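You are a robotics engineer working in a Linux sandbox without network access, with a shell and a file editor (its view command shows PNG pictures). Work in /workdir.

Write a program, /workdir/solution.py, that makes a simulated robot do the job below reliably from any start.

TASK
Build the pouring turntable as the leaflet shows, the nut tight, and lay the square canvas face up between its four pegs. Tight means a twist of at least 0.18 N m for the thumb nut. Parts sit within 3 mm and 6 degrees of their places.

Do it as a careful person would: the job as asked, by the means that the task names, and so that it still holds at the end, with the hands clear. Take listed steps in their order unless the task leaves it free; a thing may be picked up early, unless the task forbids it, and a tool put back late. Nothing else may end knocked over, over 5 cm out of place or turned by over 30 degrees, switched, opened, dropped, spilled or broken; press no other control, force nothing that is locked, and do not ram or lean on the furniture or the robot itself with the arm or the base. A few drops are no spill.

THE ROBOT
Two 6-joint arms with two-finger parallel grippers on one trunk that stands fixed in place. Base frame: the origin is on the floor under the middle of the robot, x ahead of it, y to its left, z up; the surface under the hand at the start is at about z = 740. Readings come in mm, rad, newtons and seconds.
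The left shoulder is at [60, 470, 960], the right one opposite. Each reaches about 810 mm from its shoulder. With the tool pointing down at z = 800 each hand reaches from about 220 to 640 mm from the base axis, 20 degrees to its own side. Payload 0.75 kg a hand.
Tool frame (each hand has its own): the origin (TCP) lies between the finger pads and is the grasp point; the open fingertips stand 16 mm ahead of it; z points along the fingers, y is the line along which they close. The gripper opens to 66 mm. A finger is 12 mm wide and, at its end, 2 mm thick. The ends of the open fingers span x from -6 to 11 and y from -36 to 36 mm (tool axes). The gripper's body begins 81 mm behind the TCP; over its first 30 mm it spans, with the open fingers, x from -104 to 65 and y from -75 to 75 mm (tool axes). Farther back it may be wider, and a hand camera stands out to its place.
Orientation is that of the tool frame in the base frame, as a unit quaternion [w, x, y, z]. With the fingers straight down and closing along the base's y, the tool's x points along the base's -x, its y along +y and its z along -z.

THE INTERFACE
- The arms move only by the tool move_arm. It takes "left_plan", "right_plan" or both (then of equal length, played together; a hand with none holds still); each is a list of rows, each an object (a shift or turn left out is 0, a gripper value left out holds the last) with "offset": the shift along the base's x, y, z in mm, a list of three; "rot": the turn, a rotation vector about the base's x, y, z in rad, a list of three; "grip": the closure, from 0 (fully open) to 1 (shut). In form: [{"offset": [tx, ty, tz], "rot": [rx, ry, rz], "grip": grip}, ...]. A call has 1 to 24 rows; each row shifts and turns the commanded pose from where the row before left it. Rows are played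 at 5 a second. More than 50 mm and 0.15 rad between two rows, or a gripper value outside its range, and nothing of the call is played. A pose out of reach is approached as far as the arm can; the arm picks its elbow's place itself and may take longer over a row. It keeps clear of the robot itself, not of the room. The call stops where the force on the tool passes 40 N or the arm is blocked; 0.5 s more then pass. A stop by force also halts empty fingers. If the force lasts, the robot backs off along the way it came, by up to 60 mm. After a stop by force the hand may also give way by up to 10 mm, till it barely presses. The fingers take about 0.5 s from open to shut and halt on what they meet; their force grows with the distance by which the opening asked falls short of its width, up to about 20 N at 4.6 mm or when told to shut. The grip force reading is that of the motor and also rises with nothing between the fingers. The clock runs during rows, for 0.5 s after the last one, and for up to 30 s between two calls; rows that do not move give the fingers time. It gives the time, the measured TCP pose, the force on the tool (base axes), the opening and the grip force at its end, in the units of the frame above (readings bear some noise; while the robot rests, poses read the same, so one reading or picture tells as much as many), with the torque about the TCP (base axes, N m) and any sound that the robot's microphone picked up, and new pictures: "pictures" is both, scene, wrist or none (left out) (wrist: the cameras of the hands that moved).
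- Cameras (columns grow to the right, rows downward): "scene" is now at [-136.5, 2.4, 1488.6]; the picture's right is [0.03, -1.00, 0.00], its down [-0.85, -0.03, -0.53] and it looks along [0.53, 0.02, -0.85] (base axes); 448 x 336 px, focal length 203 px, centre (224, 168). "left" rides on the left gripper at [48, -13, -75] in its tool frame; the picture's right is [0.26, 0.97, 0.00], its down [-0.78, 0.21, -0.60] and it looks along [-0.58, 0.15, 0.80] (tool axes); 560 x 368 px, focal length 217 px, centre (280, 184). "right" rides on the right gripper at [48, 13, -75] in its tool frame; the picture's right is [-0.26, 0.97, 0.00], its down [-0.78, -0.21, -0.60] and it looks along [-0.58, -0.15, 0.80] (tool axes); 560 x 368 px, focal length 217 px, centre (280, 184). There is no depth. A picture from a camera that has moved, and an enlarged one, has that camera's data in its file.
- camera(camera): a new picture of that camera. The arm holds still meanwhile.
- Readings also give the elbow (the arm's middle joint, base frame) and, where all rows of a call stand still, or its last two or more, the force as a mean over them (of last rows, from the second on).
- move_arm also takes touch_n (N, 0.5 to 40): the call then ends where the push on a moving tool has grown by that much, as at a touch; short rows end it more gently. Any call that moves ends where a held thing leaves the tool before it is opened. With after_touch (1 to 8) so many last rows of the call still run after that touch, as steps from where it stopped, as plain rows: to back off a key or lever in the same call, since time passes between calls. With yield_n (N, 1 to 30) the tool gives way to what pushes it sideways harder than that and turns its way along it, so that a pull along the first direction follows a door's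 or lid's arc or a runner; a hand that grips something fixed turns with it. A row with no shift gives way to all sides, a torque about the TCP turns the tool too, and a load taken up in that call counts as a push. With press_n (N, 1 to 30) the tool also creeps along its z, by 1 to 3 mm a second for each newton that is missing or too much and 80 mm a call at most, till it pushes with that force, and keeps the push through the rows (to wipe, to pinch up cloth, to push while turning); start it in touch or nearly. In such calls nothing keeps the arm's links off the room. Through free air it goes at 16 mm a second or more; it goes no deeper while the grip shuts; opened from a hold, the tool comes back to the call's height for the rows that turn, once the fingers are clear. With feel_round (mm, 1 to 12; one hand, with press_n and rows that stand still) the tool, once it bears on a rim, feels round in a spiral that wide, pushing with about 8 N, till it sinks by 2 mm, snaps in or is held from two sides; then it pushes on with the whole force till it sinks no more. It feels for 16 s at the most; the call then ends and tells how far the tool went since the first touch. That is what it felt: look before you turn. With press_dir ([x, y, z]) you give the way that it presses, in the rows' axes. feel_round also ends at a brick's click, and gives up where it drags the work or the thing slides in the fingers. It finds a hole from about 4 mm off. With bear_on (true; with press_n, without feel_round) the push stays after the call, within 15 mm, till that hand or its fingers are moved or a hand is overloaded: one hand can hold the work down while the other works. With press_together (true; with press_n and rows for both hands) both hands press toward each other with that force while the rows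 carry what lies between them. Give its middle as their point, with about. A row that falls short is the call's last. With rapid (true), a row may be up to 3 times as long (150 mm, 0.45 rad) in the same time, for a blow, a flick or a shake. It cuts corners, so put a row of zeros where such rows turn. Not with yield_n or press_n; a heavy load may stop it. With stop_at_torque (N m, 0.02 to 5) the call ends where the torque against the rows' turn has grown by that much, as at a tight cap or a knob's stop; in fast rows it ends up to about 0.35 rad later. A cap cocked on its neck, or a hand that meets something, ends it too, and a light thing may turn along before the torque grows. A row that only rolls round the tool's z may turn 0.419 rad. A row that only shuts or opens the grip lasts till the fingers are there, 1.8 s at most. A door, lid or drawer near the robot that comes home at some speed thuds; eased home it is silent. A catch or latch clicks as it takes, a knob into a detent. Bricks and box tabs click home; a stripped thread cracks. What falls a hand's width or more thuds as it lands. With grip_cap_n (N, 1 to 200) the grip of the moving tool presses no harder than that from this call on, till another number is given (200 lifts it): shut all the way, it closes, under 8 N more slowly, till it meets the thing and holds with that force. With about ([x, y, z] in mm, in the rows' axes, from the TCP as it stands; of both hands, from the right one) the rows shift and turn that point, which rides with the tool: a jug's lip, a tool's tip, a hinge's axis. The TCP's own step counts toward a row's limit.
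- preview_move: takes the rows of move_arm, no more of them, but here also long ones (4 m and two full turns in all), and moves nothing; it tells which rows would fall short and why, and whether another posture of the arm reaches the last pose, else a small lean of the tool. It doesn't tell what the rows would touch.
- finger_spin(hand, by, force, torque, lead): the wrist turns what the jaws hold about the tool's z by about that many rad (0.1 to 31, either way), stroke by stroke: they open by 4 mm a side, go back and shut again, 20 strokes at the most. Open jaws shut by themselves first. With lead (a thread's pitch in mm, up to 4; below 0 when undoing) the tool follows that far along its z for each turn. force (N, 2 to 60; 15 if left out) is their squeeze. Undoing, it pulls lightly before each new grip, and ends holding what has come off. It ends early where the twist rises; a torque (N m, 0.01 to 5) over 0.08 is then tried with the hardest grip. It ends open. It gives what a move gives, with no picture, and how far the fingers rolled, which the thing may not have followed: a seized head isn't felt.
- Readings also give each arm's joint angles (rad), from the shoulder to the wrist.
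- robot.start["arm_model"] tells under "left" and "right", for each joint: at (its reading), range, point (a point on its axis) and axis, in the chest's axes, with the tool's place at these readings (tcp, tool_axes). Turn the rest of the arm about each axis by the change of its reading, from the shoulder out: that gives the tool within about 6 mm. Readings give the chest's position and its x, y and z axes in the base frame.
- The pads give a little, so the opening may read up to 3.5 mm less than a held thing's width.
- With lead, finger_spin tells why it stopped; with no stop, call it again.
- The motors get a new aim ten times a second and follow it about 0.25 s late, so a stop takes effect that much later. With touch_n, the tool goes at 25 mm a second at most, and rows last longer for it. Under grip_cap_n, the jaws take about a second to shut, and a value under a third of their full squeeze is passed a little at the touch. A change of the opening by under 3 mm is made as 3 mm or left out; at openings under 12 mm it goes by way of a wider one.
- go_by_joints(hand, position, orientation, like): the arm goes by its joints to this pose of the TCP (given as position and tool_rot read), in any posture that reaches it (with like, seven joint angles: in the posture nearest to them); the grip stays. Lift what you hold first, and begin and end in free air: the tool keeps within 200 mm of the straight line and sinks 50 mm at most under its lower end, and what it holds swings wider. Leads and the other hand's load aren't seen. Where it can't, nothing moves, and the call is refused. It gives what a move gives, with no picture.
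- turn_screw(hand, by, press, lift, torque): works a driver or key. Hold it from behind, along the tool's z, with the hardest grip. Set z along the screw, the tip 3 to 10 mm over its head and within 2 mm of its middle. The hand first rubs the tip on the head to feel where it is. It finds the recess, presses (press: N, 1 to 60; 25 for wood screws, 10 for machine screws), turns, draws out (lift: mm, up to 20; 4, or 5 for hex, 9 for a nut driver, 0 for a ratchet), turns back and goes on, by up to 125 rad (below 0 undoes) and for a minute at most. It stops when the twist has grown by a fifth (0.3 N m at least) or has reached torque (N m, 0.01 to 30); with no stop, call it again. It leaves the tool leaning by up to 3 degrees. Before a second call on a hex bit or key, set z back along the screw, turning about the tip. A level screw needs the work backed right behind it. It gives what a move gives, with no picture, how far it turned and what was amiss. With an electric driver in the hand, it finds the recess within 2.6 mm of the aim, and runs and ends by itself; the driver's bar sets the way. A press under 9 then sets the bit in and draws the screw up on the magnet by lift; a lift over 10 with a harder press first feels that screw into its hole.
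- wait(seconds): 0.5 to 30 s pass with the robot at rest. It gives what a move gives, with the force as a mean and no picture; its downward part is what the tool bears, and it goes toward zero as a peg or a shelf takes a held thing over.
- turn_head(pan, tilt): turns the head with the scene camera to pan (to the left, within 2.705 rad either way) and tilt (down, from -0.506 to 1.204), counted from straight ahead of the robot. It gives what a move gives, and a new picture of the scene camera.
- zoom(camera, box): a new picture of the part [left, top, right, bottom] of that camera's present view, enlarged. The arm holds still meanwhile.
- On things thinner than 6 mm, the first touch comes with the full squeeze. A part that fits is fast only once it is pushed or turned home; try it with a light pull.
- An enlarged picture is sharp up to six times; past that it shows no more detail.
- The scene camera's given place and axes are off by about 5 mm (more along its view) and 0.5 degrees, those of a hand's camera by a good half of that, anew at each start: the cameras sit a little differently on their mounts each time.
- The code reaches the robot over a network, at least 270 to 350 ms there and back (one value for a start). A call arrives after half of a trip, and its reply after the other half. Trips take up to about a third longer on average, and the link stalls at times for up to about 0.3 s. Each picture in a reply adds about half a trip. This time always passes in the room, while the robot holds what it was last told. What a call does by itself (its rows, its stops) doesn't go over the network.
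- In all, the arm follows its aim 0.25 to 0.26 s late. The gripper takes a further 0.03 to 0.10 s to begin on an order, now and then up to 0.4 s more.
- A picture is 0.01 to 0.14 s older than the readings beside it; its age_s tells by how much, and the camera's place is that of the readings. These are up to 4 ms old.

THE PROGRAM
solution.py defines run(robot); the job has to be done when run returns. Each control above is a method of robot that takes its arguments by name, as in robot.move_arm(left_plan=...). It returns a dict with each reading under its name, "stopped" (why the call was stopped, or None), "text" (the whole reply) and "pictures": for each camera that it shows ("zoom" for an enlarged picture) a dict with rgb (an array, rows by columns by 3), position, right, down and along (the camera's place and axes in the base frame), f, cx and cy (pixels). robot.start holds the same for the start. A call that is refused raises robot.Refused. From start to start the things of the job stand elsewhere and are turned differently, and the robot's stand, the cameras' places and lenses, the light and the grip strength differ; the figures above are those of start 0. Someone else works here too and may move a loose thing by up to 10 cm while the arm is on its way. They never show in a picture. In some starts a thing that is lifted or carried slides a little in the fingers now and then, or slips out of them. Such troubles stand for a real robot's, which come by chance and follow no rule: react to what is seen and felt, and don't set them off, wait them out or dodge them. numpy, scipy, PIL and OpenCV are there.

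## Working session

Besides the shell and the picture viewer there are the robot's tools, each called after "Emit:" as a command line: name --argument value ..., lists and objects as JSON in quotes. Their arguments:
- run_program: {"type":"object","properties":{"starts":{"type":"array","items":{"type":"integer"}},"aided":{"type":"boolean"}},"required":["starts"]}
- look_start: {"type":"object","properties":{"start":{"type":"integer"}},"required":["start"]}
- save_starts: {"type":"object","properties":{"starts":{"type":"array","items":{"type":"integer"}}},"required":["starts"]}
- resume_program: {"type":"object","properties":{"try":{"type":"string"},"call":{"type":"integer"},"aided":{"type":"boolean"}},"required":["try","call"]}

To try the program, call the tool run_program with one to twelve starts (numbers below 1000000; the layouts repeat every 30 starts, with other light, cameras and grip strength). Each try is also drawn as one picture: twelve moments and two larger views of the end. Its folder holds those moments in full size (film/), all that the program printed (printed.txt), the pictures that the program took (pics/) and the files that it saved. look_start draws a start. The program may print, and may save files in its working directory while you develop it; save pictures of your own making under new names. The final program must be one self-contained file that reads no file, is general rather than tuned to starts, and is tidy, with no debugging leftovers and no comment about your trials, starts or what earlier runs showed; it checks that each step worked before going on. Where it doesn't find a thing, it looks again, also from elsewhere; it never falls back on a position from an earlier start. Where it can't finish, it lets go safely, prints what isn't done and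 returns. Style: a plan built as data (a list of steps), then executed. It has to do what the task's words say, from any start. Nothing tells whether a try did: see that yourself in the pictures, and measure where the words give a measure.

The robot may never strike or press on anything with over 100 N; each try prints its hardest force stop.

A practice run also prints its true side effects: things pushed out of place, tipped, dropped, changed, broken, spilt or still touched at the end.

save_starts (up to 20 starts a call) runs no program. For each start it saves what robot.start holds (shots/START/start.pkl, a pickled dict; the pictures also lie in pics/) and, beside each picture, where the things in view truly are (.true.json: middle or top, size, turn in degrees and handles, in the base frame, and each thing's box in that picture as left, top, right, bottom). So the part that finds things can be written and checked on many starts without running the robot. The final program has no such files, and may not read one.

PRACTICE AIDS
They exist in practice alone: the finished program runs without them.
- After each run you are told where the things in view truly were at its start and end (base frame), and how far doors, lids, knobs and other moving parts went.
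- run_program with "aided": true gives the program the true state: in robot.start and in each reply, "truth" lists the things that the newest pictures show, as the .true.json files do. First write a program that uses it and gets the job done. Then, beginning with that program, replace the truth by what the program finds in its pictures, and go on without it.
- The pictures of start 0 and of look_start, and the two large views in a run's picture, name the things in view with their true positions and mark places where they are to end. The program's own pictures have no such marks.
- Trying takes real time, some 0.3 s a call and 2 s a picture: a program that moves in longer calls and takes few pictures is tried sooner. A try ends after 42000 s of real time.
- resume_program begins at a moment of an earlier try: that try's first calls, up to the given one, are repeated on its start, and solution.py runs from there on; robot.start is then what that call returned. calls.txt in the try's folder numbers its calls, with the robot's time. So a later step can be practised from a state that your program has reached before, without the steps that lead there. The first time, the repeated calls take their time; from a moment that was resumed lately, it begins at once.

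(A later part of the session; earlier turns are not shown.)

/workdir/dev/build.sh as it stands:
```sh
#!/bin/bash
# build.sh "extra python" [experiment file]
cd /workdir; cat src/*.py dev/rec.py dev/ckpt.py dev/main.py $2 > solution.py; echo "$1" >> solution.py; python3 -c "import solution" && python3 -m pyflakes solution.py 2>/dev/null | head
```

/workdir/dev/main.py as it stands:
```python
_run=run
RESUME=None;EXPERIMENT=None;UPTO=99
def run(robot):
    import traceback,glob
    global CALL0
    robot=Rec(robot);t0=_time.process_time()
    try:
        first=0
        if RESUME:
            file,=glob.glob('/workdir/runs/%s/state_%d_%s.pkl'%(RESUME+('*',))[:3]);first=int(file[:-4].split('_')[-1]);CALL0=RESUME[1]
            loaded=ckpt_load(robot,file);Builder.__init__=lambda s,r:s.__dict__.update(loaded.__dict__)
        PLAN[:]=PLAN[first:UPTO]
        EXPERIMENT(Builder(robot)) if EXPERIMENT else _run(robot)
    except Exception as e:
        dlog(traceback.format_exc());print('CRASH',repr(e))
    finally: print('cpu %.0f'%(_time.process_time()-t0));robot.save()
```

View /tmp/wash.png

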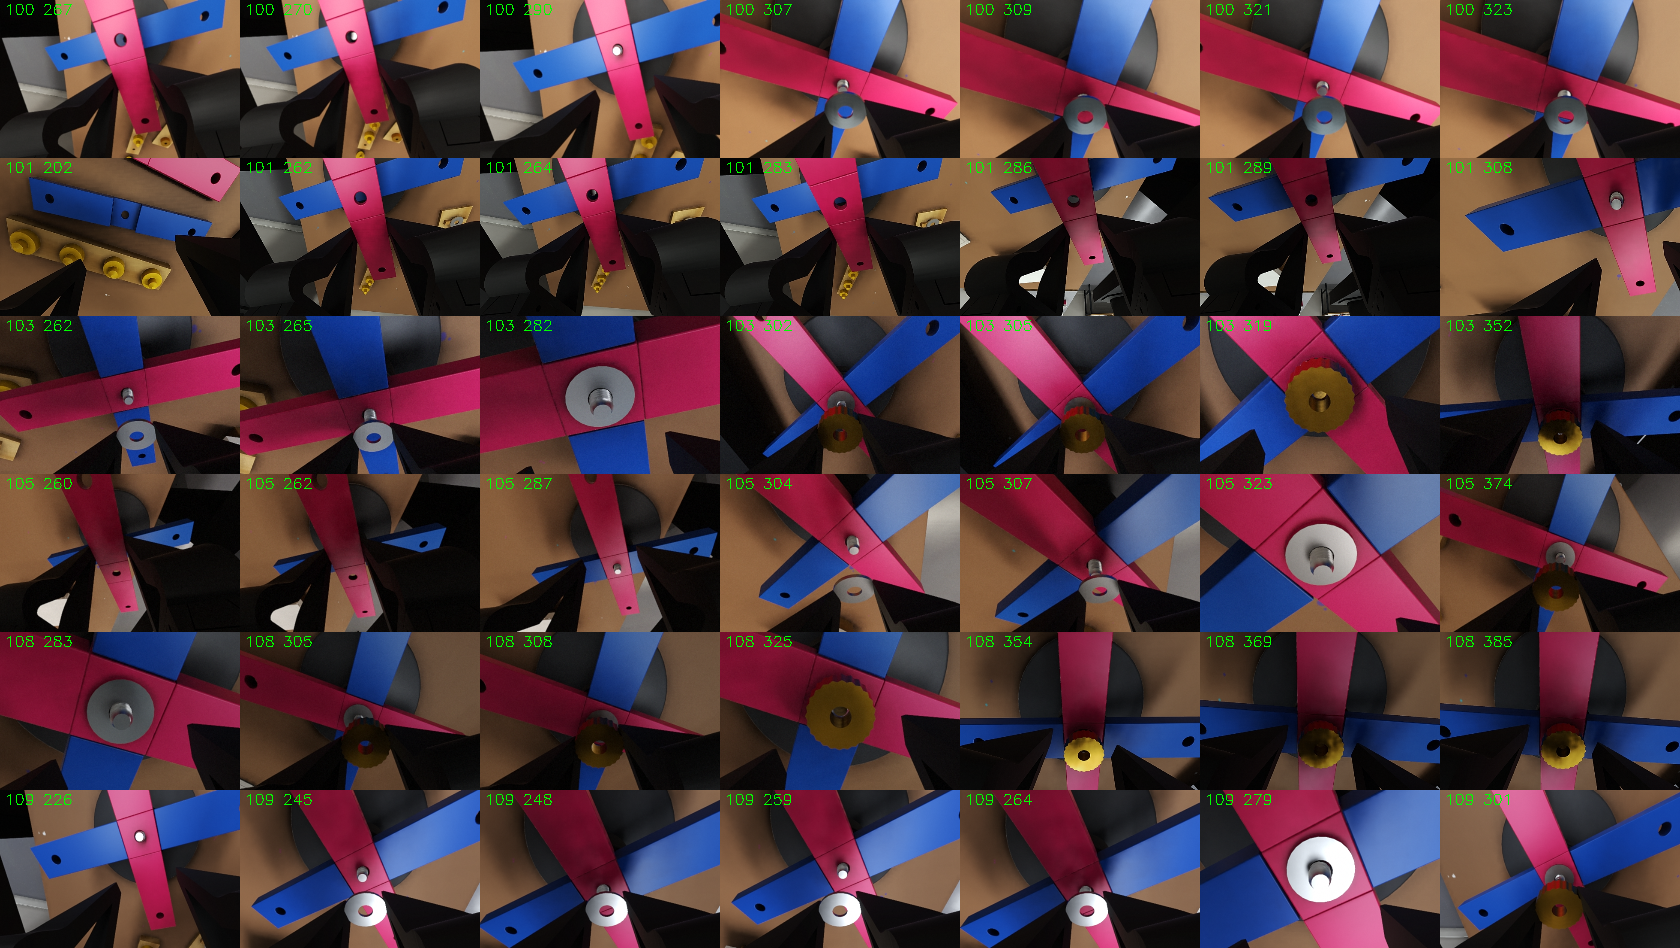

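Emit:
run_program --starts '[110,111,112,113,114,115,116,117,118,119]'

```text
start 110: the program ran to its end; ended at 606 s after 341 calls; force stops 0; side effects: none; picture: runs/069_start110/film.png
truly, at the start (base frame, mm): spindle foot middle [426.0, 43.0, 771.0], turned 96.0 degrees; thrust bearing middle [316.0, 211.0, 745.0], turned -129.0 degrees; turntable hub middle [577.0, 56.0, 765.0], turned -91.0 degrees; blue cross arm middle [477.0, -347.0, 747.0], turned -175.0 degrees; pink cross arm middle [323.0, -181.0, 747.0], turned -97.0 degrees; steel washer middle [579.0, -129.0, 757.0], turned -76.0 degrees; canvas peg middle [407.0, -80.0, 763.0], turned -87.0 degrees; canvas peg middle [411.0, -135.0, 763.0], turned -87.0 degrees; canvas peg middle [414.0, -190.0, 763.0], turned -87.0 degrees; canvas peg middle [417.0, -245.0, 763.0], turned -87.0 degrees; square blank canvas middle [508.0, 270.0, 788.0], turned -117.0 degrees; thumb nut middle [560.0, -191.0, 751.0], turned 17.0 degrees; peg block middle [412.0, -162.0, 748.0], turned -87.0 degrees; washer board middle [586.0, -158.0, 748.0], turned -76.0 degrees
truly, at the end (base frame, mm): spindle foot middle [327.0, 33.0, 771.0], turned 95.0 degrees; blue cross arm middle [327.0, 33.0, 816.0], turned 26.0 degrees; pink cross arm middle [327.0, 33.0, 816.0], turned 116.0 degrees; canvas peg middle [407.0, -80.0, 763.0], turned -87.0 degrees; canvas peg middle [411.0, -135.0, 763.0], turned -87.0 degrees; canvas peg middle [414.0, -190.0, 763.0], turned -87.0 degrees; canvas peg middle [417.0, -245.0, 763.0], turned -87.0 degrees; square blank canvas middle [508.0, 270.0, 788.0], turned -117.0 degrees; thumb nut middle [560.0, -191.0, 751.0], turned 17.0 degrees; canvas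 stand block middle [508.0, 270.0, 760.0], turned -117.0 degrees; peg block middle [412.0, -162.0, 748.0], turned -87.0 degrees
Trying to put the washer on the stud: the washer did not stay in its place.
Trying to put the washer on the stud: the washer is not right down.
Trying to put the washer on the stud: the washer is not where it should be.
Trying to put the washer on the stud: the washer is not where it should be.
Trying to put the washer on the stud: the washer is not where it should be.
Trying to put the washer on the stud: the washer is not where it should be.
Not done: put the washer on the stud; set the thumb nut on the stud; screw the thumb nut tight; put a peg into the first hole of the blue arm; put a peg into the second hole of the blue arm; put a peg into the first hole of the pink arm; put a peg into the second hole of the pink arm; lay the canvas between the pegs

start 111: the program ran to its end; ended at 1302 s after 471 calls; force stops 0; side effects: spin hub on the floor; picture: runs/069_start111/film.png
truly, at the start (base frame, mm): spindle foot middle [524.0, 15.0, 771.0], turned 161.0 degrees; thrust bearing middle [340.0, 268.0, 745.0], turned 180.0 degrees; turntable hub middle [322.0, 142.0, 765.0], turned 73.0 degrees; blue cross arm middle [399.0, -148.0, 747.0], turned 92.0 degrees; pink cross arm middle [332.0, -302.0, 747.0], turned -91.0 degrees; canvas peg middle [459.0, -137.0, 763.0], turned -89.0 degrees; canvas peg middle [461.0, -192.0, 763.0], turned -89.0 degrees; canvas peg middle [462.0, -247.0, 763.0], turned -89.0 degrees; canvas peg middle [390.0, -336.0, 759.0], turned -73.0 degrees; square blank canvas middle [555.0, 255.0, 788.0], turned -101.0 degrees; thumb nut middle [594.0, -214.0, 753.0], turned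 -148.0 degrees; peg block middle [461.0, -219.0, 748.0], turned -89.0 degrees; canvas stand block middle [555.0, 255.0, 760.0], turned -101.0 degrees; washer board middle [578.0, -194.0, 748.0], turned -73.0 degrees
truly, at the end (base frame, mm): spindle foot middle [322.0, 37.0, 771.0], turned 161.0 degrees; thrust bearing middle [322.0, 38.0, 775.0], turned 12.0 degrees; blue cross arm middle [417.0, 20.0, 755.0], turned -131.0 degrees; pink cross arm middle [332.0, -302.0, 747.0], turned -91.0 degrees; steel washer middle [569.0, -165.0, 757.0], turned -73.0 degrees; canvas peg middle [459.0, -137.0, 763.0], turned -89.0 degrees; canvas peg middle [461.0, -192.0, 763.0], turned -89.0 degrees; canvas peg middle [462.0, -247.0, 763.0], turned -89.0 degrees; canvas peg middle [390.0, -336.0, 759.0], turned -73.0 degrees; square blank canvas middle [555.0, 255.0, 788.0], turned -101.0 degrees; thumb nut middle [594.0, -214.0, 753.0], turned -148.0 degrees; peg block middle [461.0, -219.0, 748.0], turned -89.0 degrees; canvas stand block middle [555.0, 255.0, 760.0], turned -101.0 degrees; washer board middle [578.0, -194.0, 748.0], turned -73.0 degrees
Trying to put the blue arm on the stud: the blue arm did not stay in its place.
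Trying to put the blue arm on the stud: no blue arm is to be found.
Trying to put the blue arm on the stud: no blue arm is to be found.
Trying to put the blue arm on the stud: the blue arm is not where it should be.
Trying to put the blue arm on the stud: no blue arm is to be found.
Trying to put the blue arm on the stud: no blue arm is to be found.
Not done: put the blue arm on the stud; put the pink arm across it; put the washer on the stud; set the thumb nut on the stud; screw the thumb nut tight; put a peg into the first hole of the blue arm; put a peg into the second hole of the blue arm; put a peg into the first hole of the pink arm; put a peg into the second hole of the pink arm; lay the canvas between the pegs

start 112: the program ran to its end; ended at 1131 s after 666 calls; force stops 0; side effects: none; picture: runs/069_start112/film.png
truly, at the start (base frame, mm): spindle foot middle [383.0, 101.0, 771.0], turned -19.0 degrees; turntable hub middle [228.0, 263.0, 765.0], turned -86.0 degrees; blue cross arm middle [276.0, -190.0, 747.0], turned -94.0 degrees; steel washer middle [503.0, -145.0, 757.0], turned -93.0 degrees; canvas peg middle [338.0, -110.0, 763.0], turned -81.0 degrees; canvas peg middle [346.0, -164.0, 763.0], turned -81.0 degrees; canvas peg middle [354.0, -218.0, 763.0], turned -81.0 degrees; square blank canvas middle [374.0, 328.0, 788.0], turned -84.0 degrees; thumb nut middle [501.0, -200.0, 753.0], turned -93.0 degrees; peg block middle [350.0, -191.0, 748.0], turned -81.0 degrees; washer board middle [502.0, -175.0, 748.0], turned -93.0 degrees; leaflet middle [666.0, -25.0, 873.0], turned -88.0 degrees; canvas stand block middle [374.0, 328.0, 760.0], turned -84.0 degrees
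truly, at the end (base frame, mm): spindle foot middle [300.0, 42.0, 771.0], turned -26.0 degrees; turntable hub middle [300.0, 42.0, 806.0], turned -30.0 degrees; blue cross arm middle [301.0, 43.0, 816.0], turned 21.0 degrees; pink cross arm middle [301.0, 43.0, 816.0], turned 112.0 degrees; canvas peg middle [331.0, -33.0, 830.0], turned -88.0 degrees; canvas peg middle [224.0, 14.0, 830.0], turned -107.0 degrees; canvas peg middle [270.0, 119.0, 830.0], turned 102.0 degrees; canvas peg middle [377.0, 72.0, 830.0], turned 45.0 degrees; square blank canvas middle [301.0, 43.0, 844.0], turned -69.0 degrees; canvas stand block middle [374.0, 328.0, 760.0], turned -84.0 degrees; peg block middle [349.0, -193.0, 748.0], turned -81.0 degrees; washer board middle [498.0, -169.0, 748.0], turned -92.0 degrees
The nut is tight at 0.28 N m.
The turntable is built and the canvas lies on it.

start 113: the program ran to its end; ended at 1056 s after 656 calls; force stops 0; side effects: none; picture: runs/069_start113/film.png
truly, at the start (base frame, mm): spindle foot middle [452.0, 27.0, 771.0], turned -171.0 degrees; turntable hub middle [590.0, 167.0, 765.0], turned -40.0 degrees; blue cross arm middle [371.0, -200.0, 747.0], turned -90.0 degrees; pink cross arm middle [294.0, -153.0, 747.0], turned -95.0 degrees; canvas peg middle [433.0, -127.0, 763.0], turned -87.0 degrees; canvas peg middle [436.0, -182.0, 763.0], turned -87.0 degrees; canvas peg middle [439.0, -237.0, 763.0], turned -87.0 degrees; canvas peg middle [473.0, -379.0, 759.0], turned -57.0 degrees; square blank canvas middle [445.0, 304.0, 788.0], turned -88.0 degrees; peg block middle [438.0, -209.0, 748.0], turned -87.0 degrees; washer board middle [583.0, -195.0, 748.0], turned -102.0 degrees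; canvas stand block middle [445.0, 304.0, 760.0], turned -88.0 degrees
truly, at the end (base frame, mm): spindle foot middle [310.0, 29.0, 771.0], turned -169.0 degrees; thrust bearing middle [310.0, 29.0, 775.0], turned -77.0 degrees; turntable hub middle [310.0, 29.0, 806.0], turned -176.0 degrees; blue cross arm middle [311.0, 30.0, 816.0], turned 22.0 degrees; pink cross arm middle [311.0, 30.0, 816.0], turned 112.0 degrees; steel washer middle [311.0, 29.0, 824.0], turned -61.0 degrees; canvas peg middle [280.0, 105.0, 830.0], turned -5.0 degrees; canvas peg middle [235.0, -1.0, 830.0], turned -49.0 degrees; canvas peg middle [341.0, -46.0, 830.0], turned -4.0 degrees; canvas peg middle [387.0, 61.0, 830.0], turned -93.0 degrees; square blank canvas middle [312.0, 30.0, 844.0], turned -158.0 degrees; thumb nut middle [310.0, 29.0, 830.0], turned 135.0 degrees; canvas stand block middle [445.0, 304.0, 760.0], turned -88.0 degrees; peg block middle [435.0, -212.0, 748.0], turned -86.0 degrees; washer board middle [583.0, -195.0, 748.0], turned -102.0 degrees
The nut is tight at 0.26 N m.
The turntable is built and the canvas lies on it.

start 114: the program ran to its end; ended at 1163 s after 719 calls; force stops 0; side effects: none; picture: runs/069_start114/film.png
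truly, at the start (base frame, mm): spindle foot middle [451.0, 28.0, 771.0], turned 83.0 degrees; thrust bearing middle [503.0, 203.0, 745.0], turned -45.0 degrees; turntable hub middle [403.0, 162.0, 765.0], turned -61.0 degrees; blue cross arm middle [388.0, -266.0, 747.0], turned 95.0 degrees; pink cross arm middle [308.0, -211.0, 747.0], turned -87.0 degrees; steel washer middle [558.0, -95.0, 757.0], turned -78.0 degrees; canvas peg middle [456.0, -130.0, 763.0], turned -90.0 degrees; canvas peg middle [457.0, -185.0, 763.0], turned -90.0 degrees; canvas peg middle [457.0, -240.0, 763.0], turned -90.0 degrees; canvas peg middle [457.0, -295.0, 763.0], turned -90.0 degrees; square blank canvas middle [483.0, 330.0, 788.0], turned -98.0 degrees; peg block middle [457.0, -212.0, 748.0], turned -90.0 degrees; washer board middle [564.0, -125.0, 748.0], turned -78.0 degrees
truly, at the end (base frame, mm): spindle foot middle [351.0, -9.0, 771.0], turned 83.0 degrees; thrust bearing middle [351.0, -8.0, 775.0], turned 171.0 degrees; turntable hub middle [351.0, -8.0, 806.0], turned 99.0 degrees; blue cross arm middle [351.0, -9.0, 816.0], turned 21.0 degrees; pink cross arm middle [351.0, -9.0, 816.0], turned 111.0 degrees; steel washer middle [351.0, -9.0, 824.0], turned -88.0 degrees; canvas peg middle [427.0, 20.0, 830.0], turned -101.0 degrees; canvas peg middle [322.0, 67.0, 830.0], turned 20.0 degrees; canvas peg middle [274.0, -38.0, 830.0], turned -53.0 degrees; canvas peg middle [380.0, -86.0, 831.0], turned -57.0 degrees; square blank canvas middle [351.0, -8.0, 844.0], turned -159.0 degrees; thumb nut middle [351.0, -8.0, 830.0], turned 36.0 degrees; canvas stand block middle [483.0, 330.0, 760.0], turned -98.0 degrees; peg block middle [453.0, -216.0, 748.0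], turned -90.0 degrees
The nut is tight at 0.36 N m.
The turntable is built and the canvas lies on it.

start 115: the program ran to its end; ended at 1142 s after 726 calls; force stops 0; side effects: none; picture: runs/069_start115/film.png
truly, at the start (base frame, mm): spindle foot middle [424.0, 84.0, 771.0], turned -96.0 degrees; thrust bearing middle [389.0, 331.0, 745.0], turned -4.0 degrees; turntable hub middle [558.0, 108.0, 765.0], turned -137.0 degrees; blue cross arm middle [393.0, -167.0, 747.0], turned -87.0 degrees; pink cross arm middle [319.0, -223.0, 747.0], turned -79.0 degrees; steel washer middle [590.0, -100.0, 757.0], turned -125.0 degrees; canvas peg middle [467.0, -122.0, 763.0], turned -94.0 degrees; canvas peg middle [463.0, -177.0, 763.0], turned -94.0 degrees; canvas peg middle [459.0, -232.0, 763.0], turned -94.0 degrees; canvas peg middle [338.0, -368.0, 759.0], turned 146.0 degrees; square blank canvas middle [533.0, 282.0, 788.0], turned -87.0 degrees; thumb nut middle [558.0, -144.0, 753.0], turned -125.0 degrees; peg block middle [461.0, -205.0, 748.0], turned -94.0 degrees; washer board middle [573.0, -124.0, 748.0], turned -125.0 degrees; canvas stand block middle [533.0, 282.0, 760.0], turned -87.0 degrees
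truly, at the end (base frame, mm): spindle foot middle [318.0, 31.0, 771.0], turned -97.0 degrees; thrust bearing middle [318.0, 32.0, 775.0], turned -73.0 degrees; turntable hub middle [318.0, 31.0, 806.0], turned 140.0 degrees; blue cross arm middle [318.0, 32.0, 816.0], turned 28.0 degrees; pink cross arm middle [318.0, 32.0, 816.0], turned 117.0 degrees; steel washer middle [318.0, 31.0, 824.0], turned -145.0 degrees; canvas peg middle [281.0, 104.0, 830.0], turned -24.0 degrees; canvas peg middle [356.0, -41.0, 830.0], turned -9.0 degrees; canvas peg middle [246.0, -7.0, 830.0], turned -95.0 degrees; canvas peg middle [390.0, 70.0, 830.0], turned -98.0 degrees; square blank canvas middle [318.0, 31.0, 844.0], turned -153.0 degrees; thumb nut middle [318.0, 31.0, 830.0], turned 127.0 degrees; canvas stand block middle [533.0, 282.0, 760.0], turned -87.0 degrees; peg block middle [458.0, -208.0, 748.0], turned -94.0 degrees
The nut is tight at 0.32 N m.
The turntable is built and the canvas lies on it.

start 116: the program ran to its end; ended at 1226 s after 754 calls; force stops 0; side effects: none; picture: runs/069_start116/film.png
truly, at the start (base frame, mm): spindle foot middle [516.0, 11.0, 771.0], turned 18.0 degrees; thrust bearing middle [535.0, 170.0, 745.0], turned -112.0 degrees; turntable hub middle [333.0, 260.0, 765.0], turned -100.0 degrees; blue cross arm middle [378.0, -183.0, 747.0], turned -84.0 degrees; pink cross arm middle [307.0, -239.0, 747.0], turned -84.0 degrees; canvas peg middle [467.0, -155.0, 763.0], turned -92.0 degrees; canvas peg middle [465.0, -210.0, 763.0], turned -92.0 degrees; canvas peg middle [463.0, -265.0, 763.0], turned -92.0 degrees; canvas peg middle [451.0, -380.0, 754.0], turned 3.0 degrees; square blank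 canvas middle [492.0, 298.0, 788.0], turned -92.0 degrees; thumb nut middle [548.0, -183.0, 753.0], turned -88.0 degrees; peg block middle [464.0, -237.0, 748.0], turned -92.0 degrees; washer board middle [547.0, -158.0, 748.0], turned -88.0 degrees; canvas stand block middle [492.0, 298.0, 760.0], turned -92.0 degrees; leaflet middle [779.0, 47.0, 873.0], turned -104.0 degrees
truly, at the end (base frame, mm): spindle foot middle [334.0, 25.0, 771.0], turned 20.0 degrees; thrust bearing middle [334.0, 25.0, 775.0], turned 130.0 degrees; turntable hub middle [334.0, 25.0, 806.0], turned 3.0 degrees; blue cross arm middle [334.0, 26.0, 816.0], turned 21.0 degrees; pink cross arm middle [334.0, 26.0, 816.0], turned 111.0 degrees; steel washer middle [335.0, 25.0, 824.0], turned -88.0 degrees; canvas peg middle [410.0, 55.0, 830.0], turned -26.0 degrees; canvas peg middle [258.0, -4.0, 830.0], turned -101.0 degrees; canvas peg middle [305.0, 102.0, 830.0], turned 2.0 degrees; canvas peg middle [363.0, -51.0, 830.0], turned 73.0 degrees; square blank canvas middle [334.0, 26.0, 844.0], turned -159.0 degrees; thumb nut middle [334.0, 25.0, 830.0], turned 32.0 degrees; canvas stand block middle [492.0, 298.0, 760.0], turned -92.0 degrees; peg block middle [461.0, -239.0, 748.0], turned -91.0 degrees; washer board middle [547.0, -158.0, 748.0], turned -88.0 degrees
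The nut is tight at 0.26 N m.
The turntable is built and the canvas lies on it.

start 117: the program ran to its end; ended at 1046 s after 667 calls; force stops 0; side effects: none; picture: runs/069_start117/film.png
truly, at the start (base frame, mm): spindle foot middle [394.0, 56.0, 771.0], turned 126.0 degrees; thrust bearing middle [247.0, 391.0, 745.0], turned -116.0 degrees; turntable hub middle [239.0, 255.0, 765.0], turned -73.0 degrees; blue cross arm middle [280.0, -181.0, 747.0], turned -95.0 degrees; pink cross arm middle [206.0, -219.0, 747.0], turned -95.0 degrees; steel washer middle [461.0, -123.0, 757.0], turned -114.0 degrees; canvas peg middle [349.0, -102.0, 763.0], turned -87.0 degrees; canvas peg middle [352.0, -157.0, 763.0], turned -87.0 degrees; canvas peg middle [355.0, -212.0, 763.0], turned -87.0 degrees; canvas peg middle [330.0, -403.0, 759.0], turned -37.0 degrees; square blank canvas middle [389.0, 304.0, 788.0], turned -97.0 degrees; thumb nut middle [439.0, -174.0, 753.0], turned -114.0 degrees; peg block middle [354.0, -184.0, 748.0], turned -87.0 degrees; washer board middle [449.0, -151.0, 748.0], turned -114.0 degrees; leaflet middle [697.0, 70.0, 873.0], turned -77.0 degrees
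truly, at the end (base frame, mm): spindle foot middle [280.0, 34.0, 771.0], turned 123.0 degrees; thrust bearing middle [280.0, 35.0, 775.0], turned 82.0 degrees; turntable hub middle [280.0, 35.0, 806.0], turned -63.0 degrees; blue cross arm middle [280.0, 35.0, 816.0], turned 17.0 degrees; pink cross arm middle [280.0, 35.0, 816.0], turned 108.0 degrees; canvas peg middle [305.0, -43.0, 830.0], turned -67.0 degrees; canvas peg middle [202.0, 11.0, 830.0], turned -113.0 degrees; canvas peg middle [255.0, 113.0, 830.0], turned 174.0 degrees; canvas peg middle [358.0, 60.0, 830.0], turned -63.0 degrees; square blank canvas middle [280.0, 36.0, 844.0], turned -163.0 degrees; canvas stand block middle [389.0, 304.0, 760.0], turned -97.0 degrees; peg block middle [354.0, -187.0, 748.0], turned -85.0 degrees; washer board middle [449.0, -151.0, 748.0], turned -114.0 degrees
The nut is tight at 0.28 N m.
The turntable is built and the canvas lies on it.

start 118: the program ran to its end; ended at 1081 s after 687 calls; force stops 0; side effects: none; picture: runs/069_start118/film.png
truly, at the start (base frame, mm): spindle foot middle [422.0, 89.0, 771.0], turned 52.0 degrees; thrust bearing middle [212.0, 193.0, 745.0], turned -56.0 degrees; turntable hub middle [338.0, 471.0, 765.0], turned -100.0 degrees; blue cross arm middle [277.0, -250.0, 747.0], turned 93.0 degrees; pink cross arm middle [219.0, -255.0, 747.0], turned -92.0 degrees; steel washer middle [456.0, -180.0, 757.0], turned -93.0 degrees; canvas peg middle [359.0, -116.0, 763.0], turned -92.0 degrees; canvas peg middle [357.0, -171.0, 763.0], turned -92.0 degrees; canvas peg middle [355.0, -226.0, 763.0], turned -92.0 degrees; canvas peg middle [357.0, -360.0, 759.0], turned 17.0 degrees; square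 blank canvas middle [385.0, 290.0, 788.0], turned -90.0 degrees; thumb nut middle [468.0, -249.0, 753.0], turned -141.0 degrees; peg block middle [356.0, -199.0, 748.0], turned -92.0 degrees; washer board middle [454.0, -210.0, 748.0], turned -93.0 degrees; canvas stand block middle [385.0, 290.0, 760.0], turned -90.0 degrees; leaflet middle [662.0, 4.0, 873.0], turned -83.0 degrees
truly, at the end (base frame, mm): spindle foot middle [313.0, 29.0, 771.0], turned 50.0 degrees; turntable hub middle [312.0, 29.0, 806.0], turned 131.0 degrees; blue cross arm middle [313.0, 30.0, 816.0], turned -157.0 degrees; pink cross arm middle [313.0, 30.0, 816.0], turned 113.0 degrees; steel washer middle [313.0, 30.0, 824.0], turned -62.0 degrees; canvas peg middle [344.0, -45.0, 830.0], turned -113.0 degrees; canvas peg middle [237.0, -2.0, 830.0], turned -114.0 degrees; canvas peg middle [281.0, 106.0, 830.0], turned 156.0 degrees; canvas peg middle [388.0, 62.0, 830.0], turned 134.0 degrees; square blank canvas middle [313.0, 31.0, 844.0], turned -67.0 degrees; thumb nut middle [312.0, 29.0, 830.0], turned -84.0 degrees; canvas stand block middle [385.0, 292.0, 760.0], turned -92.0 degrees; peg block middle [355.0, -202.0, 748.0], turned -91.0 degrees; washer board middle [454.0, -210.0, 748.0], turned -93.0 degrees
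The nut is tight at 0.27 N m.
The turntable is built and the canvas lies on it.

start 119: the program ran to its end; ended at 1120 s after 687 calls; force stops 0; side effects: none; picture: runs/069_start119/film.png
truly, at the start (base frame, mm): spindle foot middle [424.0, 99.0, 771.0], turned -58.0 degrees; thrust bearing middle [271.0, 420.0, 745.0], turned -48.0 degrees; turntable hub middle [261.0, 108.0, 765.0], turned -89.0 degrees; blue cross arm middle [278.0, -178.0, 747.0], turned -89.0 degrees; pink cross arm middle [223.0, -178.0, 747.0], turned -95.0 degrees; steel washer middle [472.0, -140.0, 757.0], turned -114.0 degrees; canvas peg middle [356.0, -115.0, 763.0], turned -98.0 degrees; canvas peg middle [348.0, -169.0, 763.0], turned -98.0 degrees; canvas peg middle [341.0, -224.0, 763.0], turned -98.0 degrees; canvas peg middle [469.0, -267.0, 759.0], turned 145.0 degrees; square blank canvas middle [277.0, 306.0, 788.0], turned -96.0 degrees; thumb nut middle [438.0, -184.0, 753.0], turned 100.0 degrees; peg block middle [344.0, -196.0, 748.0], turned -98.0 degrees; washer board middle [460.0, -168.0, 748.0], turned -114.0 degrees; leaflet middle [679.0, -56.0, 873.0], turned -103.0 degrees
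truly, at the end (base frame, mm): spindle foot middle [316.0, 32.0, 771.0], turned -58.0 degrees; turntable hub middle [316.0, 32.0, 806.0], turned 127.0 degrees; blue cross arm middle [317.0, 32.0, 816.0], turned 17.0 degrees; pink cross arm middle [317.0, 32.0, 816.0], turned -74.0 degrees; canvas peg middle [294.0, 110.0, 830.0], turned -157.0 degrees; canvas peg middle [340.0, -47.0, 830.0], turned -81.0 degrees; canvas peg middle [239.0, 7.0, 830.0], turned -80.0 degrees; canvas peg middle [394.0, 56.0, 830.0], turned 119.0 degrees; square blank canvas middle [317.0, 32.0, 844.0], turned -73.0 degrees; canvas stand block middle [277.0, 306.0, 760.0], turned -96.0 degrees; peg block middle [341.0, -200.0, 748.0], turned -97.0 degrees; washer board middle [459.0, -169.0, 748.0], turned -114.0 degrees
The nut is tight at 0.26 N m.
The turntable is built and the canvas lies on it.
```

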